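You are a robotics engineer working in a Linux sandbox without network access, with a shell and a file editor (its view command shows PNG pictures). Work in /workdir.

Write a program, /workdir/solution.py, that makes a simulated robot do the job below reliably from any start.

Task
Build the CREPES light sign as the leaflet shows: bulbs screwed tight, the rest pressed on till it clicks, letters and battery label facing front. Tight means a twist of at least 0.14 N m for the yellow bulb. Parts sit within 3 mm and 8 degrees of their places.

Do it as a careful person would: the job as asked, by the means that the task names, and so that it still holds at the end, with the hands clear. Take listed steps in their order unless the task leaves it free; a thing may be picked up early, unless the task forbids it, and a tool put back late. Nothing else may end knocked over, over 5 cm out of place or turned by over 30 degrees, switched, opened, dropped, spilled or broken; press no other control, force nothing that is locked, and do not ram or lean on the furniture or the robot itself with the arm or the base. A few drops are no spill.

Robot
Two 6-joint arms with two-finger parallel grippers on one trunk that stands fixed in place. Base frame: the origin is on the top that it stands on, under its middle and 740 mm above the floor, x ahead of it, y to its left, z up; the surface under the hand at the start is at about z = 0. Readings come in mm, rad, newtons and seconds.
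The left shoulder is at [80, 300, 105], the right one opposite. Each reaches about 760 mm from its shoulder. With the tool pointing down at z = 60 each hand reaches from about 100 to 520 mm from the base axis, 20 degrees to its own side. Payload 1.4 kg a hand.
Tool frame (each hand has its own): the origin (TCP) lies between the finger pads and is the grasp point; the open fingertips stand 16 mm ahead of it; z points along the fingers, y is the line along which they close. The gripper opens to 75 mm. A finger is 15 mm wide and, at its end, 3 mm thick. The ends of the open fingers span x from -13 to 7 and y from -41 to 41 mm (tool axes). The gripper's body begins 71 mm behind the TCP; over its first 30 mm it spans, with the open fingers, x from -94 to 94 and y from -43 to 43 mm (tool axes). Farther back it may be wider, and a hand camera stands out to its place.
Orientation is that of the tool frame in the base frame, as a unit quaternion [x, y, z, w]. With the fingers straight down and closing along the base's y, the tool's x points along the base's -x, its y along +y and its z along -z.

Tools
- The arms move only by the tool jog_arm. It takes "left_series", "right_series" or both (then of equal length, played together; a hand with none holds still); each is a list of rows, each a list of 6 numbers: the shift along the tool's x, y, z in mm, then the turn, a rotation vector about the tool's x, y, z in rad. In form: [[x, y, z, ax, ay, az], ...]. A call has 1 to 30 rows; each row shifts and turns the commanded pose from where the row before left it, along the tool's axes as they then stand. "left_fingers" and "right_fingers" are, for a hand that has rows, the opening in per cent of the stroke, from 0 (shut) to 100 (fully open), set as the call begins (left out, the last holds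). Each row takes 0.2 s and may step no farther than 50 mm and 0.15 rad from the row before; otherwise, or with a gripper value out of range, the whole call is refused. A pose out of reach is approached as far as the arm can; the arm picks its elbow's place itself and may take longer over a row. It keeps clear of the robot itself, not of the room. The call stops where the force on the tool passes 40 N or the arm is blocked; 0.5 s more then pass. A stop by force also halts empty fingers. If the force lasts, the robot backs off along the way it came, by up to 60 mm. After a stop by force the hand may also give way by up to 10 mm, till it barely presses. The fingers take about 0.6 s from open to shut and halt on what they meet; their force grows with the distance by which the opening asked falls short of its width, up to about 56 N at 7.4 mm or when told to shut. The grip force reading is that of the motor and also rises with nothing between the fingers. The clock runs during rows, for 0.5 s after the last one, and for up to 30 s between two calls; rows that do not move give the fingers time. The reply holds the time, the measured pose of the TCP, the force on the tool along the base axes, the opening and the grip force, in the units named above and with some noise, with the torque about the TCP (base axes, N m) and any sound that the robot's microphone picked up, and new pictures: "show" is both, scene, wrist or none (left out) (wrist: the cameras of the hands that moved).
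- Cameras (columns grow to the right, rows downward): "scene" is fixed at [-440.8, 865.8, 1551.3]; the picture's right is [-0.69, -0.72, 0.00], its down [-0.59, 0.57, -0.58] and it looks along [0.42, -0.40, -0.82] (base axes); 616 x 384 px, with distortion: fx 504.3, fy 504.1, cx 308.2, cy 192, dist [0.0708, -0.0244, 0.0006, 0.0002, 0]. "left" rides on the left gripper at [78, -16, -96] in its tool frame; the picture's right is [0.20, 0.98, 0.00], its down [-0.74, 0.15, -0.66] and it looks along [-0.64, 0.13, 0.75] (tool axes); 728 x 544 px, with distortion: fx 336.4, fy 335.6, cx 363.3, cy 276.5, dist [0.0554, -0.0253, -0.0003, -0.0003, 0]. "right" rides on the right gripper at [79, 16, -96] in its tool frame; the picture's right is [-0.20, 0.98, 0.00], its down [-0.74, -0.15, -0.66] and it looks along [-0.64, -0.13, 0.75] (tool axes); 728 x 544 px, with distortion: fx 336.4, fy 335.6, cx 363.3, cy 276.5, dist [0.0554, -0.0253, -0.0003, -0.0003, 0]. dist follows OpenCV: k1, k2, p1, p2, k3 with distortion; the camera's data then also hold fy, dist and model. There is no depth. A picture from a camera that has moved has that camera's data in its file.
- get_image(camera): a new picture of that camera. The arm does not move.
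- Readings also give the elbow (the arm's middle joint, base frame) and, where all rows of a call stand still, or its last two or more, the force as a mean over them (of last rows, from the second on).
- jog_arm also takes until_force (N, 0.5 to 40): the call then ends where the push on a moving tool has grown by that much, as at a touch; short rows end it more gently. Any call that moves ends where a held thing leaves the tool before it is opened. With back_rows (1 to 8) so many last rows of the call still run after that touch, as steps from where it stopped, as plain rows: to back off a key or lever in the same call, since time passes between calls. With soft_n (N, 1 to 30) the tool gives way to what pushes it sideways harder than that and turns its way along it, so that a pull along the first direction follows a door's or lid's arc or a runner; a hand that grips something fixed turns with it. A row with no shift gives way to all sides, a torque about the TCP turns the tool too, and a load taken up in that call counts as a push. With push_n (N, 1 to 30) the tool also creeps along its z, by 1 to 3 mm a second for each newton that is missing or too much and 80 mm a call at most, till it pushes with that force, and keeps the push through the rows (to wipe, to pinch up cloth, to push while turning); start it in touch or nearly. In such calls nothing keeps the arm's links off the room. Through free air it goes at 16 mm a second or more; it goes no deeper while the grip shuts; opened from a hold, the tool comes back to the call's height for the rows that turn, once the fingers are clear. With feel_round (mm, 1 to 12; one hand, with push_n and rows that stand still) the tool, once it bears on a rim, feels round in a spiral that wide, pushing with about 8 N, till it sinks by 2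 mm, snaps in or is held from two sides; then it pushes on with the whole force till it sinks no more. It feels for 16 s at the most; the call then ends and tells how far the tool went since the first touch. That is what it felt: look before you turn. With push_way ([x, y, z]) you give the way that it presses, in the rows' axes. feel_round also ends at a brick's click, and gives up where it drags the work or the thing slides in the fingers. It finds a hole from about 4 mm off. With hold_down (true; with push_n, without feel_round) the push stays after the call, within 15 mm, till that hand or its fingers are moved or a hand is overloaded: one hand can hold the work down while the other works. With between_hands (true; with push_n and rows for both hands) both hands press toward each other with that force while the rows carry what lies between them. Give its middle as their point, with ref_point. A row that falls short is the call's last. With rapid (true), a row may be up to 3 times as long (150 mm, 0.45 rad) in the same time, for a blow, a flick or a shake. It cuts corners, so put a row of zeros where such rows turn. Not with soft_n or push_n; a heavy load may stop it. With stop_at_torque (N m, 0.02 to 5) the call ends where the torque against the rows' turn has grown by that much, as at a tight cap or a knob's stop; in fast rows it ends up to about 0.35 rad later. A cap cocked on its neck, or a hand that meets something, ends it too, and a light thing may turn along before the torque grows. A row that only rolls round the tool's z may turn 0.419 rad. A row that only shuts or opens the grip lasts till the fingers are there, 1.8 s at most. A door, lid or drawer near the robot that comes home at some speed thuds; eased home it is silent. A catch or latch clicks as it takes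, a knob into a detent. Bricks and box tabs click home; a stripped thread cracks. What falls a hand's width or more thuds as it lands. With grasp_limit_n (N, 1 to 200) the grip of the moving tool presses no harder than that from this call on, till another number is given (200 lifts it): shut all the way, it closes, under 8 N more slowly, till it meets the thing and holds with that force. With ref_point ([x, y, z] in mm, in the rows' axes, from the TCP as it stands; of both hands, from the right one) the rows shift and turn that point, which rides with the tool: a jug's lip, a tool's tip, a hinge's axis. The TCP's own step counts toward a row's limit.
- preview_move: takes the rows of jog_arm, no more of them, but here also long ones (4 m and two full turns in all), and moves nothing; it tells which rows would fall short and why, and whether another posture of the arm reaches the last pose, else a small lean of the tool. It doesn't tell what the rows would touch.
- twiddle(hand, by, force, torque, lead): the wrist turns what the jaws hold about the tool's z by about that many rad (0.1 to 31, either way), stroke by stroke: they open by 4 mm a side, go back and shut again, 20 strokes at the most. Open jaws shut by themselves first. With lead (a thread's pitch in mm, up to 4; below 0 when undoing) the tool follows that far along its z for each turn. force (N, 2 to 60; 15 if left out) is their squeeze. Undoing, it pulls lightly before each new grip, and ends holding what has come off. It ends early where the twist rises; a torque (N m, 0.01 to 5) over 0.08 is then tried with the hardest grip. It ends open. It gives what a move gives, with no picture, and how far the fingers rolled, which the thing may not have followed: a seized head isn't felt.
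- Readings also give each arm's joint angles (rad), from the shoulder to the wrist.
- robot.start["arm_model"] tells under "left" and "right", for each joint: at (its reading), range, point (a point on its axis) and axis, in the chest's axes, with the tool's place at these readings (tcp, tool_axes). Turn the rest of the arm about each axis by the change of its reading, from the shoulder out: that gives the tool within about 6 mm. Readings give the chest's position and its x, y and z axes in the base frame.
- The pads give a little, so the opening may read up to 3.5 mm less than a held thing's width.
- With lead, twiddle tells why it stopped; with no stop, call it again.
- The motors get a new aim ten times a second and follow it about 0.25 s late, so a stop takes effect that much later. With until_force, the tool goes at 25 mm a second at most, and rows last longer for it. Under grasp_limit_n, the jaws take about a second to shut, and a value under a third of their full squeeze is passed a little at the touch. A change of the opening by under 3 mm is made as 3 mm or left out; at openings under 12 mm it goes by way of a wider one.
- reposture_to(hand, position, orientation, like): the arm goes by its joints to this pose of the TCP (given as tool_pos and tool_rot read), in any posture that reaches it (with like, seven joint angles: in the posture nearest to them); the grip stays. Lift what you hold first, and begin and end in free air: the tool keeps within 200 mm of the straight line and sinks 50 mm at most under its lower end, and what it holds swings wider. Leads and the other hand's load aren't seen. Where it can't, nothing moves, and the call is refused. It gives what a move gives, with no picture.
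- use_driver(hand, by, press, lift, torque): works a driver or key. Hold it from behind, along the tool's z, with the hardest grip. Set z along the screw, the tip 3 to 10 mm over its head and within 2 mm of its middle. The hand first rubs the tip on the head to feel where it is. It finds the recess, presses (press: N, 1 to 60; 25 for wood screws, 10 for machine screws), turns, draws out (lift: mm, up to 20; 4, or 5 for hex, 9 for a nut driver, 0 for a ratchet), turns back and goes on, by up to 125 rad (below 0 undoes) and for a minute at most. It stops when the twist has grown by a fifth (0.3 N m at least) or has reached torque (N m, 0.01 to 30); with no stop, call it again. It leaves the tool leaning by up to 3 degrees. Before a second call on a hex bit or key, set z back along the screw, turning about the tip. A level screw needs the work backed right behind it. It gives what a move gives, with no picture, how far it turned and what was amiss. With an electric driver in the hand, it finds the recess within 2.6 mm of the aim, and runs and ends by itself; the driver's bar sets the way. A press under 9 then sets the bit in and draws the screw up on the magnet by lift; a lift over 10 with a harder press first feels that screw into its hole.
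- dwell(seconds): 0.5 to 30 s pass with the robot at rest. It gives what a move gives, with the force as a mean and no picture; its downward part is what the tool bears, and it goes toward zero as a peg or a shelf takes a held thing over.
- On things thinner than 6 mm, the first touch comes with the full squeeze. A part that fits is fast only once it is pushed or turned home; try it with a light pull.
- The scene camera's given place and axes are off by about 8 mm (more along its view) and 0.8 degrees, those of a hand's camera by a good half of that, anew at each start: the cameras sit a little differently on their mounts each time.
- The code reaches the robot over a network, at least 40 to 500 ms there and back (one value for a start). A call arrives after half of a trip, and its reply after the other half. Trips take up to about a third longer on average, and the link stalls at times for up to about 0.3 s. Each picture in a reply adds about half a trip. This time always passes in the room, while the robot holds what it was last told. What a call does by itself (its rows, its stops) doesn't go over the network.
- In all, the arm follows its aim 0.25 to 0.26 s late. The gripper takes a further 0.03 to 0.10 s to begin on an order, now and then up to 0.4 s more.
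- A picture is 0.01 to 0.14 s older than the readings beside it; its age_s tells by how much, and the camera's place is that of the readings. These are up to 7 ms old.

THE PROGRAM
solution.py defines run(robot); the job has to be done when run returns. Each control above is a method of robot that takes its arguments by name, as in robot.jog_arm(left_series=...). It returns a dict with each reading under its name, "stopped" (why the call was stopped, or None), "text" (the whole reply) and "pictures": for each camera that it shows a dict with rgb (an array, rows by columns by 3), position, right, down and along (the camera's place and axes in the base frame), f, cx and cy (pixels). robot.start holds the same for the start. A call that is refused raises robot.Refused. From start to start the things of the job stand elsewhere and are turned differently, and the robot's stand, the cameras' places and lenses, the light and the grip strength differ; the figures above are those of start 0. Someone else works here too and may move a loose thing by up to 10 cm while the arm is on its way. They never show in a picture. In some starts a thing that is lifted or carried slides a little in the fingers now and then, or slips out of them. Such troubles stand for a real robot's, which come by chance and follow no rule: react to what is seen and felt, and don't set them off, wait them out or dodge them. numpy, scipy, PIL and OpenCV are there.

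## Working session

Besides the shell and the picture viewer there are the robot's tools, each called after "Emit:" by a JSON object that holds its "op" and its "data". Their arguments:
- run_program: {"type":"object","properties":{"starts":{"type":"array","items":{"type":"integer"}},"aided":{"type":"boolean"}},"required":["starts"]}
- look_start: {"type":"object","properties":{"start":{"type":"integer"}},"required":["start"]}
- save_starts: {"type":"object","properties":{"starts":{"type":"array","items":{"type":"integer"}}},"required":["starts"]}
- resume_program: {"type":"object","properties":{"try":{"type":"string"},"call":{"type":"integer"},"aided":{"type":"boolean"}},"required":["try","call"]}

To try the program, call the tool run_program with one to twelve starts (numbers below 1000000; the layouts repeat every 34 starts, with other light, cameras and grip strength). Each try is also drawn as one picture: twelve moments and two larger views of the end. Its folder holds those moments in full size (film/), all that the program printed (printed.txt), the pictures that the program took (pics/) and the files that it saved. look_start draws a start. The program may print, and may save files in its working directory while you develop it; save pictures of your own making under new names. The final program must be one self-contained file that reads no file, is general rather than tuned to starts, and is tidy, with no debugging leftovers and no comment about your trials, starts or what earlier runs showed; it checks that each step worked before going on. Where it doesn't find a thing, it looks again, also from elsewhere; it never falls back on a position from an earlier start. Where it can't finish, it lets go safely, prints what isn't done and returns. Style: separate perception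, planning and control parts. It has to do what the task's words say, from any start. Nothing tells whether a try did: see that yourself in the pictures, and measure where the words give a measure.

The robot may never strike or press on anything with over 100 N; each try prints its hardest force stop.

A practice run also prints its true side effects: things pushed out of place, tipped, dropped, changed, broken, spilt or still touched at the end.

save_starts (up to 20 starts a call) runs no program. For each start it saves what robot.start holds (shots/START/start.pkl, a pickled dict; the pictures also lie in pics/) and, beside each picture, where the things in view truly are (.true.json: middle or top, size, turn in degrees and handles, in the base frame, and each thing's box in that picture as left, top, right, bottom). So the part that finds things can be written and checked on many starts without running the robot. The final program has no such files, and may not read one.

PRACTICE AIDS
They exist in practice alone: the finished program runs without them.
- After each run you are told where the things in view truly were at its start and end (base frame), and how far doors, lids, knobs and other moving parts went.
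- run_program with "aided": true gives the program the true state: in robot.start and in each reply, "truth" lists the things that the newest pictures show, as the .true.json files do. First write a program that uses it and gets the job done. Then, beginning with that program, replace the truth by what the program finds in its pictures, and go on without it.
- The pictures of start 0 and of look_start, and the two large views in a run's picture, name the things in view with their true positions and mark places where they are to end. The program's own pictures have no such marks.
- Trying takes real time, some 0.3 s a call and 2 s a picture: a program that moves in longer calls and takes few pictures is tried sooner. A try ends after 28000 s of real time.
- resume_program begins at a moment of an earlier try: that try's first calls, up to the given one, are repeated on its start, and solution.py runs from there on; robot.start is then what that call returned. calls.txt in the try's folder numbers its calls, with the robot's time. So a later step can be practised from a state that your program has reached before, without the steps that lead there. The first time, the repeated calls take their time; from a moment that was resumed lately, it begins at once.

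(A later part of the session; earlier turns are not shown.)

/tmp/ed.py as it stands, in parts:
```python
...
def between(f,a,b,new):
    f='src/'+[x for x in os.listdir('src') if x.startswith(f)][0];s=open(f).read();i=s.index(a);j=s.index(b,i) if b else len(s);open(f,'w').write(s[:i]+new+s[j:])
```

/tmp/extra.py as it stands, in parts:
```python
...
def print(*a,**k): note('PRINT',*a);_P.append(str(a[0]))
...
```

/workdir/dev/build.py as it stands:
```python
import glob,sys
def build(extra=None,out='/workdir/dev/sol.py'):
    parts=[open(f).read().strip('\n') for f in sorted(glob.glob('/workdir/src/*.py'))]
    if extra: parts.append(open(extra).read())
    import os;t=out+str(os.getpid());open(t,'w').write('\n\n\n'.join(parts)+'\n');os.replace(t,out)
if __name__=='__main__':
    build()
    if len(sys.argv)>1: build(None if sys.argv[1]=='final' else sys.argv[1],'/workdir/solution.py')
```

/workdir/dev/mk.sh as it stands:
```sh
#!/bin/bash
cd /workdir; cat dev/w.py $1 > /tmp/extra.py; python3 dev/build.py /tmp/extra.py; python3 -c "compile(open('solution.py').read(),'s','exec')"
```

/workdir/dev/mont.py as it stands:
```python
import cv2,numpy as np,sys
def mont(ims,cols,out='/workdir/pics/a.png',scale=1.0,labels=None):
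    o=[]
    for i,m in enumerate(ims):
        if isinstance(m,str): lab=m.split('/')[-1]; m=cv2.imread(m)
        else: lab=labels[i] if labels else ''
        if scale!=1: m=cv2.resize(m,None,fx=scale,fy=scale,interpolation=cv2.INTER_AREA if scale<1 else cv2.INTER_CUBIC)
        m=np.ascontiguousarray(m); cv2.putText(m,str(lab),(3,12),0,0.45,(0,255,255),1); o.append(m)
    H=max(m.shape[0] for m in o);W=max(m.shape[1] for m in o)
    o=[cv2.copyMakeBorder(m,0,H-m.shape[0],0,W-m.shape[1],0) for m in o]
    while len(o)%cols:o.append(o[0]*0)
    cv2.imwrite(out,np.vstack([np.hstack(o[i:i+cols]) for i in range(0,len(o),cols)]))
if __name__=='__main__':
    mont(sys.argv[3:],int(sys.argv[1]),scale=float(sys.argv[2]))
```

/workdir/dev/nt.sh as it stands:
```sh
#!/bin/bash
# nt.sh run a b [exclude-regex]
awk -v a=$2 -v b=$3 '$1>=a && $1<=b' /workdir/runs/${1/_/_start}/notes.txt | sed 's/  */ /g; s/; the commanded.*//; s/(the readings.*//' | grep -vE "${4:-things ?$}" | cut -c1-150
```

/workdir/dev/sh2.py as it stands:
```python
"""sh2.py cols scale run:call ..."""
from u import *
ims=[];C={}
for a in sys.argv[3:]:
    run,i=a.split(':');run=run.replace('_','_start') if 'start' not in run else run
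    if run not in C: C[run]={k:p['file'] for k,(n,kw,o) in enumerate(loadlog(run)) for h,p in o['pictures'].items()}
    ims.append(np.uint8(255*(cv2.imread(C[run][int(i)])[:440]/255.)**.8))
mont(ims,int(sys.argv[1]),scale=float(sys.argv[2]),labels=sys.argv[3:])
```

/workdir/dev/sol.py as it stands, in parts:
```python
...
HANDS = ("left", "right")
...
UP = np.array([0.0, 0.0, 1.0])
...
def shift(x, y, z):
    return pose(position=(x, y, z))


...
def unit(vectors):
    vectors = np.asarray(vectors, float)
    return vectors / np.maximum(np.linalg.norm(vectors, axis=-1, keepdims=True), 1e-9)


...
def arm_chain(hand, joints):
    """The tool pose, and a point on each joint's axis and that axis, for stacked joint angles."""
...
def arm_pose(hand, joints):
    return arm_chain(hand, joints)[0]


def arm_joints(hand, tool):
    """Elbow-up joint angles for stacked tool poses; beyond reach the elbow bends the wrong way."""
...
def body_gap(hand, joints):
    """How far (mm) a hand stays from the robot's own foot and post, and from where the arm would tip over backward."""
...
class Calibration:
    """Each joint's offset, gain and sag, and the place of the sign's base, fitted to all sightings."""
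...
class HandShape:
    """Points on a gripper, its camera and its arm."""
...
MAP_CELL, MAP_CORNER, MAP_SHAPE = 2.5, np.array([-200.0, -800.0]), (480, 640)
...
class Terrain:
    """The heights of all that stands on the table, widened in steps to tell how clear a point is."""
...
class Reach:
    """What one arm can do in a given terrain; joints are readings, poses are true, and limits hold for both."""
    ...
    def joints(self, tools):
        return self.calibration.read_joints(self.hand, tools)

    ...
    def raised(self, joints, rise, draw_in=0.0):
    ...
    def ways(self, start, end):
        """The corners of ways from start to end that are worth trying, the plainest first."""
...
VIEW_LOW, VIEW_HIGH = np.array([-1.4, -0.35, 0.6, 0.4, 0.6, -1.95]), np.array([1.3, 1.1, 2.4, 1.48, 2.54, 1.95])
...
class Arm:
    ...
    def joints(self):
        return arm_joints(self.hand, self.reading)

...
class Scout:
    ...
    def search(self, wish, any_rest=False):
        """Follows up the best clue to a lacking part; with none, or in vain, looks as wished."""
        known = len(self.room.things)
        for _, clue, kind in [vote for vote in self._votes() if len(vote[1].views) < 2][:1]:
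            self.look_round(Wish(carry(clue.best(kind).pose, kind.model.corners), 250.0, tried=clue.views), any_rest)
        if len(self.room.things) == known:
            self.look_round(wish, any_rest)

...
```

```bash
cd /workdir; dev/nt.sh 019_151 41 83 "head pan" | grep -v "look\|things$\|tumbled" | cut -c1-130 | head -70; dev/nt.sh 019_142 228 270 "head pan" | grep -v "look\|things$\|tumbled\|held" | cut -c1-120 | head -40
```

```text
41 254s FALLEN C [501. 217. 20.] tilt 96 low -1 ASKEW was C [501. 219. 20.] tilt 96 low -1 ASKEW TRUE [501.0, 218.0, 23.0] yaw -12
41 254s things C(500,217)0.5
41 254s PLAN letter 1 (C) [501. 217. 20.] cpu 1.0
41 254s DRAG C [501. 217. 20.] None cpu 2.3
42 286s PLAN letter 1 (C) [501. 217. 20.] cpu 1.0
42 286s DRAG C [501. 217. 20.] None cpu 2.1
43 295s PLAN letter 1 (C) [501. 217. 20.] cpu 1.0
43 295s DRAG C [501. 217. 20.] None cpu 2.1
43 295s ASIDE S [494. 173. 13.] None
43 295s DRAG S [494. 173. 13.] away_from None cpu 10.4
43 295s ASIDE P [569. 273. 13.] None
43 295s DRAG P [569. 273. 13.] away_from left [16. 37. 0.] 22 cpu 0.8
44 316s sight P 0.78 192 [-0.3 -5.2 3.9 -0. 0. -0.5]
45 319s WAIT 0.78/192
45 319s sight P 0.78 193 [-0.3 -5.1 3.9 0. -0. -0.4]
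47 326s sight P 0.86 187 [ 5.2 -1.7 -2.1 0.5 0.9 -0.5]
47 326s dragged to [590. 302. 13.]
51 360s FALLEN C [501. 218. 22.] tilt 96 low 0 ASKEW was C [498. 219. 16.] tilt 96 low -5 ASKEW TRUE [501.0, 218.0, 23.0] yaw -123
51 360s things C(501,218)0.3
51 360s PLAN letter 1 (C) [501. 218. 22.] cpu 1.2
51 360s RESCUE C [501. 218. 22.] top 46 l/57>[ 340. -120. 0.] cpu 7.1
52 396s sight C 0.64 180 [-0.3 -1.2 0.4 0.6 0.7 -0.1]
52 396s PRINT letter 1 (C): the C does not lie as was thought
52 396s PLAN letter 1 (C) [501. 218. 21.] cpu 1.1
52 396s DRAG C [501. 218. 21.] None cpu 2.6
53 406s PLAN letter 1 (C) [501. 218. 21.] cpu 1.2
53 406s DRAG C [501. 218. 21.] None cpu 2.5
54 416s PLAN letter 1 (C) [501. 218. 21.] cpu 1.2
54 416s DRAG C [501. 218. 21.] None cpu 2.6
55 425s PLAN letter 1 (C) [501. 218. 21.] cpu 1.2
55 425s DRAG C [501. 218. 21.] None cpu 2.6
57 437s PLAN letter 1 (C) [501. 218. 21.] cpu 1.2
57 437s DRAG C [501. 218. 21.] None cpu 2.6
57 437s ASIDE S [494. 173. 13.] None
57 437s DRAG S [494. 173. 13.] away_from None cpu 8.7
57 437s ASIDE P [590. 302. 13.] l>[ 318. -158. 16.]
59 459s sight P 0.83 217 [ 0.5 -1.6 2.9 0.1 -0.3 -0.5]
62 465s took 45.00 [ 1.3 -0. -1.2 -0. 0.2 -0. ] F [0.1, -0.6, 1.6]
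64 474s held [-0.7 -0.1 0.1 -0.6 -0.4 -0.1] gap 45.00 1 0.84/197 0.84/197
67 480s put
67 480s PLAN letter 1 (C) [501. 218. 21.] cpu 1.1
67 480s DRAG C [501. 218. 21.] None cpu 2.6
67 480s ASIDE S [494. 173. 13.] None
67 480s DRAG S [494. 173. 13.] away_from None cpu 6.5
67 480s ASIDE E [477. 350. 13.] l>[398. 458. 16.]
68 499s sight E 0.68 166 [ 3.8 -0.9 3.1 0.2 -0.1 -0.4]
70 504s took 49.50 [ 0.1 -0. -0.2 0. -0.1 -0. ] F [-2.3, -1.2, -0.3]
71 508s held [-0.7 0.4 -0.1 -0.5 -0.4 1.1] gap 49.50 11 0.63/186 0.63/188
74 514s put
74 514s PLAN letter 1 (C) [501. 218. 21.] cpu 1.0
74 514s DRAG C [501. 218. 21.] None cpu 2.8
74 514s ASIDE S [494. 173. 13.] None
74 514s DRAG S [494. 173. 13.] away_from None cpu 5.0
74 514s RESCUE C [501. 218. 21.] top 45 l/57>[400. 380. 0.] cpu 9.7
75 536s sight C 0.67 175 [ 1.5 -1. 0. -0.1 -0.1 -0.1]
78 542s took 44.00 [ 1.4 0. -0.6 -0. 0.3 0. ] F [-2.5, 0.5, 0.6]
79 549s held [-1. -0.2 0.7 -0.7 -0.7 1.4] gap 44.00 1 0.90/146 0.90/146
82 554s put
82 554s FAILED letter 1 (C)
82 554s PLAN letter 2 (R) [233. 477. 13.] l/60>[320. 400. 0.]u l/14>[146. -78. 62.]u cpu 7.6
83 568s sight R 0.78 199 [ 2.2 5.8 -1.8 1.1 0. -0.4]
229 1000s took 19.80 [-1.1 0. -0.7 0. 0.1 0. ] F [-1.2, -1.5, 0.1]
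231 1010s seat [ 0.2 -3. 55.3 0.1 -0.1 -0.4] 0.86/100 moved [ 0.6 1. -0.4] TRUE [515.0, -34.0, 162.0] yaw 5.0 tilt 11
233 1014s seat [ 0.4 1.2 15.7 0.4 -0. 0.1] 0.59/29 moved [ 0.3 -0.4 0.1] TRUE [514.0, -30.0, 123.0] yaw 6.0 tilt 12
234 1016s seat [ 0.1 -0.6 14.5 -0.1 -0.4 -0.4] 0.90/35 moved [0. 0.1 0.2] TRUE [514.0, -32.0, 122.0] yaw 6.0 tilt 11
235 1020s sink [10. 1.7 9.1 0.6 -2.5 -0.3] [1.3, 0.5, 6.9]
236 1022s sink [ 3. -1.2 22.2 0. -1. -0.2] [-3.0, -2.3, -2.8]
237 1023s seat [-0.3 0.4 14.6 0. -0. 0. ] 0.66/35 moved [ 0.2 -0.8 0.1] TRUE [514.0, -31.0, 122.0] yaw 6.0 tilt 12
239 1029s sink [ 9. 2.4 9.4 0.5 -2.1 -0.2] [1.6, 0.7, 6.5]
240 1030s sink [ 5. -0.7 23.7 -0. -1.2 -0.3] [-3.0, -0.5, -1.6]
241 1032s seat [ 2. -1.4 16. -0. -0.4 -0.1] 0.82/43 moved [-0.3 0.5 -0. ] TRUE [515.0, -32.0, 123.0] yaw 6.0 tilt 12
242 1034s seat [-1. 0.9 16.4 0.1 0.5 0.3] 0.65/34 moved [-0.2 0.2 -0.1] TRUE [513.0, -30.0, 124.0] yaw 6.0 tilt 12
243 1038s seat [-0.5 -0.2 14.7 -0.1 0. 0. ] 0.81/34 moved [-0.2 0.2 0. ] TRUE [514.0, -31.0, 122.0] yaw 5.0 tilt 12
245 1042s sink [ 1.2 0.6 10.1 0.3 -1.3 -0.1] [-1.5, 0.4, 11.7]
246 1044s sink [ 1.2 -0. 22.8 0.1 -1.1 -0.1] [-2.4, -2.5, -2.7]
247 1046s seat [ 0. 0.4 14.8 -0. 0.1 0.1] 0.73/31 moved [-0. -0.5 -0.2] TRUE [514.0, -31.0, 122.0] yaw 5.0 tilt 12
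249 1051s sink [ 9.9 3.6 9.1 0.7 -2.4 -0.2] [-2.6, -0.2, 5.1]
250 1053s sink [ 3.3 0.2 22.2 -0. -1.1 -0.2] [-2.6, -1.3, -2.7]
251 1054s seat [-0.5 0.4 13.6 -0.1 -0.3 0.2] 0.78/36 moved [ 0.2 -0.9 -0.1] TRUE [513.0, -31.0, 121.0] yaw 6.0 tilt 12
252 1058s seat [ 0.1 -0.8 15.5 -0. 0.4 0.4] 0.58/31 moved [ 0.5 -0.7 -0.1] TRUE [514.0, -32.0, 123.0] yaw 6.0 tilt 12
253 1061s seat [ 0.5 -1. 14.5 -0.1 -0.1 -0.4] 0.94/31 moved [-0.3 0.6 -0. ] TRUE [514.0, -32.0, 122.0] yaw 5.0 tilt 12
254 1063s seat [-0. 0.5 14.8 0. -0. 0.1] 0.86/31 moved [0. 0.1 0.2] TRUE [514.0, -31.0, 122.0] yaw 5.0 tilt 12
256 1068s sink [10.1 0.6 8.4 0.5 -2.4 -0.5] [2.2, 1.1, 2.3]
257 1070s sink [ 3.2 -1.8 22.4 -0.1 -0.9 -0.3] [-3.0, -2.0, -1.7]
258 1072s seat [-0.4 1. 15.3 0. -0.3 -0.1] 0.94/31 moved [ 0.6 -0.4 -0. ] TRUE [514.0, -30.0, 122.0] yaw 5.0 tilt 11
259 1075s seat [-0.4 -0.1 15.6 0. 0.2 0.3] 0.64/32 moved [ 0.3 -0.2 0.1] TRUE [514.0, -31.0, 123.0] yaw 5.0 tilt 12
261 1081s sink [10.2 1.1 5.7 0.4 -1.6 -0.4] [2.1, 1.1, 0.2]
262 1082s sink [ 6.8 -0.6 22.5 0.1 -0.9 -0.2] [-2.6, -0.8, -2.3]
263 1084s seat [ 0.9 0.1 15.3 0.1 -0. -0.4] 0.57/28 moved [ 0.2 -0.4 0.1] TRUE [515.0, -31.0, 122.0] yaw 5.0 tilt 12
264 1088s seat [-0.8 0.4 14.2 0.2 -0.1 -0.2] 0.66/36 moved [ 0. -0.3 0.1] TRUE [513.0, -31.0, 121.0] yaw 6.0 tilt 12
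265 1090s seat [ 0. -0.3 15.8 0.1 0.3 0.2] 0.63/32 moved [ 0. -0.1 -0.6] TRUE [514.0, -31.0, 123.0] yaw 6.0 tilt 12
267 1096s sink [-2. 0.4 7.4 0.2 -0.8 0. ] [0.1, 0.6, 6.8]
268 1097s sink [-0.4 0.9 23.3 0.2 -0.9 0. ] [-2.9, -1.8, -1.5]
268 1097s PRINT letter 6 (S): the S did not click home
```

```bash
cd /workdir; dev/nt.sh 019_142 222 234 "head pan" | cut -c1-150; dev/nt.sh 019_142 268 272 "head pan" | cut -c1-150; python3 - <<'E'
import re
s=open('/workdir/src/75_eyes.py').read()
for n in ('measure_held','find_held'):
    m=re.search(r'    def %s\(.*?(?=\n    def |\n    @|\Z)'%n,s,re.S);print(m.group(0))
E
cd dev; python3 sh2.py 3 0.6 019_142:226 019_142:231 019_142:234
```

```text
223 981s put
223 981s PLAN letter 6 (S) [199. 98. 43.] r/35>[516. -42. 62.]u cpu 1.4
226 994s sight S 0.51 121 [ 2.4 0.5 1. 0.2 0.2 -3.6]
229 1000s took 19.80 [-1.1 0. -0.7 0. 0.1 0. ] F [-1.2, -1.5, 0.1]
231 1010s held [-0.6 -0.5 -2.3 0.2 0.9 0.2] gap 19.80 11 0.39/73 0.56/108
231 1010s seat [ 0.2 -3. 55.3 0.1 -0.1 -0.4] 0.86/100 moved [ 0.6 1. -0.4] TRUE [515.0, -34.0, 162.0] yaw 5.0 tilt 11
233 1014s held [-1. -0.3 -2. -0. 0.8 0.4] gap 19.80 11 0.41/55 0.52/63
233 1014s seat [ 0.4 1.2 15.7 0.4 -0. 0.1] 0.59/29 moved [ 0.3 -0.4 0.1] TRUE [514.0, -30.0, 123.0] yaw 6.0 tilt 12
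234 1016s held [-0.9 -0.3 -2.1 0.2 0.6 0.5] gap 19.80 64 0.41/54 0.57/60
234 1016s seat [ 0.1 -0.6 14.5 -0.1 -0.4 -0.4] 0.90/35 moved [0. 0.1 0.2] TRUE [514.0, -32.0, 122.0] yaw 6.0 tilt 11
268 1097s sink [-0.4 0.9 23.3 0.2 -0.9 0. ] [-2.9, -1.8, -1.5]
268 1097s PRINT letter 6 (S): the S did not click home
270 1100s held SLID [-5.5 -0.5 0.4 -0.2 15. 0.1] gap 19.80 11 0.27/55 0.56/112
271 1104s held [ 0.2 -0. 0.2 0. 0.1 0. ] gap 19.80 11 0.60/118 0.62/125
    def measure_held(self, picture, model, guess, shifts, turns, reaches, others):
        """Fits a model between the fingers; the guess and its deviations (mm, degrees) are in the tool frame."""
        into, spread = inverse(picture.arm.mount), spread_of(shifts, turns, inverse(guess)[:3, 3], guess[:3, :3].T)
        blockers = [(self.fingers[side], into @ shift(0, side * picture.gap / 2, 0)) for side in (-1, 1)]
        blockers += [(other, inverse(picture.camera) @ at) for other, at in others]
        hidden, picture.hidden = picture.hidden, picture.body
        fit = fit_model(model, picture, into @ guess, spread, reaches, blockers)
        picture.hidden = hidden
        return fit

    def find_held(self, picture, kind, gripped, others):
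        """A held part's pose in the tool frame, and whether it has slid; a bulb hangs from its globe and does not tilt."""
        def fitted(step, shifts, turns, reaches):
            if kind.name == "bulb":
                step, turns = np.multiply(step, [1, 1, 1, 0, 0, 0]), 0.35
            return self.measure_held(picture, kind.model, from_step(np.array(step, float)) @ gripped, shifts, turns, reaches, others)

        firm = loose = fitted(np.zeros(6), [1.5, 0.7, 1.5], [1.0, 1.5, 1.0], [9, 6, 3, 2, 1.5])
        for enough, steps, twist in ((0.7, SHORT_SLIDES, 1.5), (0.5, LONG_SLIDES, 5.0)):
            if loose.support < enough:
                leeway = [6.0, 0.7, 6.0], [twist, 12.0, twist]
                likely = sorted(steps, key=lambda step: -fitted(step, *leeway, [16, 6]).merit)[:4]
                loose = max([loose] + [fitted(step, *leeway, [16, 10, 6, 3, 2, 1.5]) for step in likely], key=lambda fit: fit.merit)
        slid = loose.support > firm.support + 0.2 and loose.count > 1.15 * firm.count
        return picture.arm.mount @ (loose if slid else firm).seen_from, slid
```

View /workdir/pics/a.png

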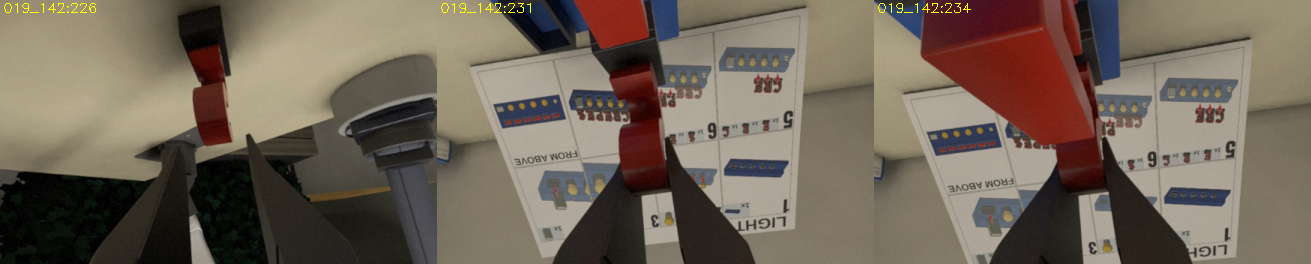

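```bash
cd /workdir; python3 - <<'E'
import glob,re,numpy as np
R=[]
for f in sorted(glob.glob('runs/01[5689]_*/notes.txt')):
    N=open(f).read().split('\n')
    for k,l in enumerate(N):
        m=re.search(r'held (SLID)? .*gap (\S+) (\d+) (\S+)/(\d+) (\S+)/(\d+)',l)
        if m and not m[1]:
            s0,c0,s1,c1=float(m[4]),int(m[5]),float(m[6]),int(m[7]);r=s1*c1/max(s0*c0,1)
            t=re.search(r'TRUE.*tilt (\d+)',N[k+1]);e=re.search(r'seat \[(.*?)\]',N[k+1])
            R.append((r,f[5:17],l.split()[0],m[2],s0,c0,s1,c1,t and t[1],e and np.round(np.array(e[1].split(),float)[3:5]).tolist()))
R.sort(reverse=True);print(len(R))
for r in R[:22]: print('%.2f'%r[0],*r[1:])
E
```

```text
2441
2.93 016_start36/ 384 19.80 0.35 19 0.5 39 None None
2.50 015_start24/ 429 19.80 0.42 43 0.61 74 0 [0.0, 1.0]
2.45 015_start24/ 430 19.80 0.42 42 0.6 72 1 [-0.0, 0.0]
2.19 016_start64/ 31 44.20 0.29 68 0.52 83 None None
2.18 015_start21/ 36 39.20 0.38 33 0.57 48 None None
2.12 019_start142 231 19.80 0.39 73 0.56 108 11 [0.0, -0.0]
1.86 018_start135 197 26.80 0.46 42 0.57 63 None [-0.0, 0.0]
1.84 019_start143 228 19.30 0.54 31 0.7 44 None None
1.76 018_start108 164 37.50 0.46 56 0.59 77 None [0.0, 0.0]
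1.74 018_start135 198 26.80 0.43 39 0.56 52 None [-0.0, 0.0]
1.65 015_start27/ 386 19.40 0.55 72 0.72 91 0 [-0.0, 0.0]
1.65 015_start17/ 33 39.60 0.65 32 0.7 49 None None
1.65 015_start27/ 319 19.70 0.52 53 0.59 77 1 [1.0, -0.0]
1.64 019_start142 242 19.80 0.43 57 0.6 67 12 [0.0, 0.0]
1.64 015_start27/ 387 19.40 0.56 72 0.75 88 1 [-0.0, 0.0]
1.63 015_start17/ 127 37.50 0.52 67 0.66 86 0 [0.0, -0.0]
1.62 019_start142 263 19.80 0.43 56 0.59 66 12 [0.0, -0.0]
1.60 018_start108 165 37.50 0.48 61 0.61 77 None [0.0, 0.0]
1.59 019_start142 265 19.80 0.44 54 0.59 64 12 [0.0, 0.0]
1.58 015_start26/ 233 39.80 0.67 61 0.85 76 None None
1.57 019_start142 237 19.80 0.45 56 0.61 65 12 [0.0, -0.0]
1.57 015_start26/ 175 37.50 0.5 58 0.6 76 1 [0.0, 0.0]
```

```bash
cd /workdir; python3 dev/build.py final; python3 - <<'E'
import ast,re,collections
s=open('solution.py').read();t=ast.parse(s)
use=collections.Counter()
for n in ast.walk(t):
    if isinstance(n,ast.Name) and isinstance(n.ctx,ast.Load): use[n.id]+=1
    if isinstance(n,ast.Attribute) and isinstance(n.ctx,ast.Load): use[n.attr]+=1
    if isinstance(n,ast.keyword): use['kw:'+str(n.arg)]+=1
defs=set()
for n in ast.walk(t):
    if isinstance(n,(ast.FunctionDef,ast.ClassDef)): defs.add(n.name)
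    if isinstance(n,ast.Name) and isinstance(n.ctx,ast.Store): defs.add(n.id)
    if isinstance(n,ast.Attribute) and isinstance(n.ctx,ast.Store): defs.add(n.attr)
    if isinstance(n,ast.alias): defs.add((n.asname or n.name))
print('unused',sorted(d for d in defs if not use[d] and not d.startswith('__')))
for f in ast.walk(t):
    if isinstance(f,ast.FunctionDef):
        loads={n.id for n in ast.walk(f) if isinstance(n,ast.Name) and isinstance(n.ctx,ast.Load)}
        st={n.id for n in ast.walk(f) if isinstance(n,ast.Name) and isinstance(n.ctx,ast.Store)}|{a.arg for a in f.args.args}
        u=st-loads-{'_','self'}
        if u: print(f.name,u)
import builtins
alln=defs|{a.arg for n in ast.walk(t) if isinstance(n,ast.arguments) for a in n.args+n.kwonlyargs+[x for x in (n.vararg,n.kwarg) if x]}|{h.name for h in ast.walk(t) if isinstance(h,ast.ExceptHandler)}
print('undefined',{n.id for n in ast.walk(t) if isinstance(n,ast.Name) and n.id not in alln and not hasattr(builtins,n.id)})
L=s.split('\n');print(len(L),max(map(len,L)),sum(len(l)>125 for l in L))
print([l.strip() for l in L if re.search(r'truth|open\(|start \d|run \d|trial|debug|pickle|TODO',l)])
print([l.strip() for l in L if l.strip().startswith('#') and '---' not in l])
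E
cd dev; python3 - <<'E'
from u import *
import sol
# routes between random high poses never tip the wrist over
cal=Calibration();r=np.random.default_rng(1)
for h in HANDS:
    R=Reach(HandShape(h),cal,Terrain(np.zeros(MAP_SHAPE,np.int16)));top=0;q3=9
    for k in range(12):
        a,b=r.uniform(VIEW_LOW,VIEW_HIGH,(2,6))
        for c in R.ways(a,b): c=np.array(c);top=max(top,arm_pose(h,c[1:-1])[:,2,3].max(initial=0));q3=min(q3,c[:,3].min())
    print(h,top,q3)
E
```

```text
unused ['_', 'run']
undefined set()
3326 143 28
['trials = self.values + np.diag(self.DEVIATIONS) * 1e-3', 'moved = arm_pose(hand, joints + self.error(hand, joints, trials))', 'def _misses(self, trials):', '"""The whitened misses (trial, sighting, 6) for a stack of trial values."""', 'base, misses = on_table(*trials[:, -3:].T)[:, None], []', 'seen = arm_pose(hand, joints + self.error(hand, joints, trials[:, None])) @ from_tool']
['# Geometry and arm kinematics (mm, rad; poses are 4 x 4 matrices and may be stacked)', "# The joints' ranges; then narrowed to keep off the stretched elbow, the wrist's singularity and the post.", '# Solid models', "# The kit: shapes of its parts (origin under the middle, x to the reader's right, y to the back)", '# Sections of a finger in the tool frame: z, front x, back x, inner face, outer face at front and at back.', '# Perception: pictures and fitting models to them', '# Perception: searching a picture for things', '# Perception: where the tools and cameras truly are', "# Planning: the hand's shape, and how each kind of part can rest and be gripped", '# Planning: free space and the ways through it', '# Planning: chains of transfers that bring a part to its seat', '# Planning: turning a bulb, and drawing a far part nearer', '# Planning: where to look from', '# Control: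 the arms', "# How far a joint's aim runs ahead before it follows (rad), and how hard it then presses (N m per rad).", "# Perception with the hands' cameras", '# The steps (mm and rad, in the tool frame) by which a held part may have slid and turned.', '# Perception: what is known of the table', '# How many cells of the map the arms keep from what is not known: as a rule, and where there is no other way.', '# Control: taking, carrying and putting down', '# Control: looking round', '# Control: pressing parts home', "# Where to try a part that does not go in, in mm along and across the camera's line of sight.", '# Control: screwing in a bulb', '# The squeeze (N) and the twist that ends a stroke (N m): for running the bulb down, and for making it tight.', '# Planning: which part to move next, and how', '# The job']
left 782.3735797799634 -1.516
right 756.2262405372311 -1.516
```

```bash
cd /workdir; cat > /tmp/e.py <<'E'
import sys;sys.path.insert(0,'/workdir/dev');from ed import *
between('60',"    def raised(","        moved[3] = joints[3]",'''    def raised(self, joints, rise, draw_in=0.0):
        """Joint angles with the hand higher and nearer to the arm's foot, as far as the arm allows."""
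        tool, points, _ = arm_chain(self.hand, joints)
        outward = (points[4] - points[0]) * [1, 1, 0]
        moved = arm_joints(self.hand, shift(*(rise * UP - min(draw_in, norm(outward) - 70.0) * unit(outward))) @ tool)
''')
E
python3 /tmp/e.py; python3 dev/build.py; grep -n "def raised" -A10 src/60_space.py; cd dev; python3 - <<'E'
from u import *
import sol
cal=Calibration();r=np.random.default_rng(1)
for h in HANDS:
    R=Reach(HandShape(h),cal,Terrain(np.zeros(MAP_SHAPE,np.int16)));top=0;q3=9;n=0;yaw=0
    while n<25:
        a,b=r.uniform(VIEW_LOW,VIEW_HIGH,(2,6))
        if min(body_gap(h,a),body_gap(h,b))<0 or min(a[1:4].sum(),b[1:4].sum())<1.9: continue
        n+=1
        for c in R.ways(a,b): c=np.array(c);top=max(top,arm_pose(h,c[1:-1])[:,2,3].max(initial=0));q3=min(q3,c[:,3].min());yaw=max(yaw,np.abs(c[1]-a)[[0,4,5]].max() if len(c)>2 else 0)
    print(h,top,q3,yaw)
E
(timeout 500 python3 dry.py 13 > /tmp/d1.txt 2>&1 &); timeout 500 python3 dry.py 10 6 > /tmp/d2.txt 2>&1; cat /tmp/d1.txt /tmp/d2.txt
```

```text
100:    def raised(self, joints, rise, draw_in=0.0):
101-        """Joint angles with the hand higher and nearer to the arm's foot, as far as the arm allows."""
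102-        tool, points, _ = arm_chain(self.hand, joints)
103-        outward = (points[4] - points[0]) * [1, 1, 0]
104-        moved = arm_joints(self.hand, shift(*(rise * UP - min(draw_in, norm(outward) - 70.0) * unit(outward))) @ tool)
105-        moved[3] = joints[3] + wrap(moved[3] - joints[3])
106-        moved[1:4] += max(self.low[2] + 0.1 - moved[2], 0.0) * np.array([-0.5, 1.0, -0.5])
107-        return np.clip(moved, self.low + 0.02, self.high - 0.02)
108-
109-    def ways(self, start, end):
110-        """The corners of ways from start to end that are worth trying, the plainest first."""
left 628.7524137104866 0.23654817140158801 7.771561172376096e-16
right 618.2302200626374 0.1830004380300736 4.440892098500626e-16
13 OK 1114s 383c 96p cpu190 ~b11/80 bu:r24 bu:r7 bu:r0 bu:r0 kn:rl0 ba:rrrrr0 C:ll14 R:ll14 E:lll21 P:lr21 E:llr21 S:lr21 0
10 OK 966s 339c 86p cpu104  bu:r0 bu:r0 bu:r0 bu:r7 kn:r0 ba:rr7 C:lll7 R:ll7 E:ll14 P:lll21 E:ll28 S:lr24 0
6 OK 1026s 361c 90p cpu193 ~P11/60 bu:r7 bu:r0 bu:r0 bu:r0 kn:r0 ba:rrr32 C:llr7 R:lr7 E:llr14 P:lr21 E:llr28 S:lr35 0
```

```bash
cd /workdir; dev/mk.sh; rm -rf runs/src020; cp -r src runs/src020; wc -l solution.py
```

```text
3408 solution.py
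```

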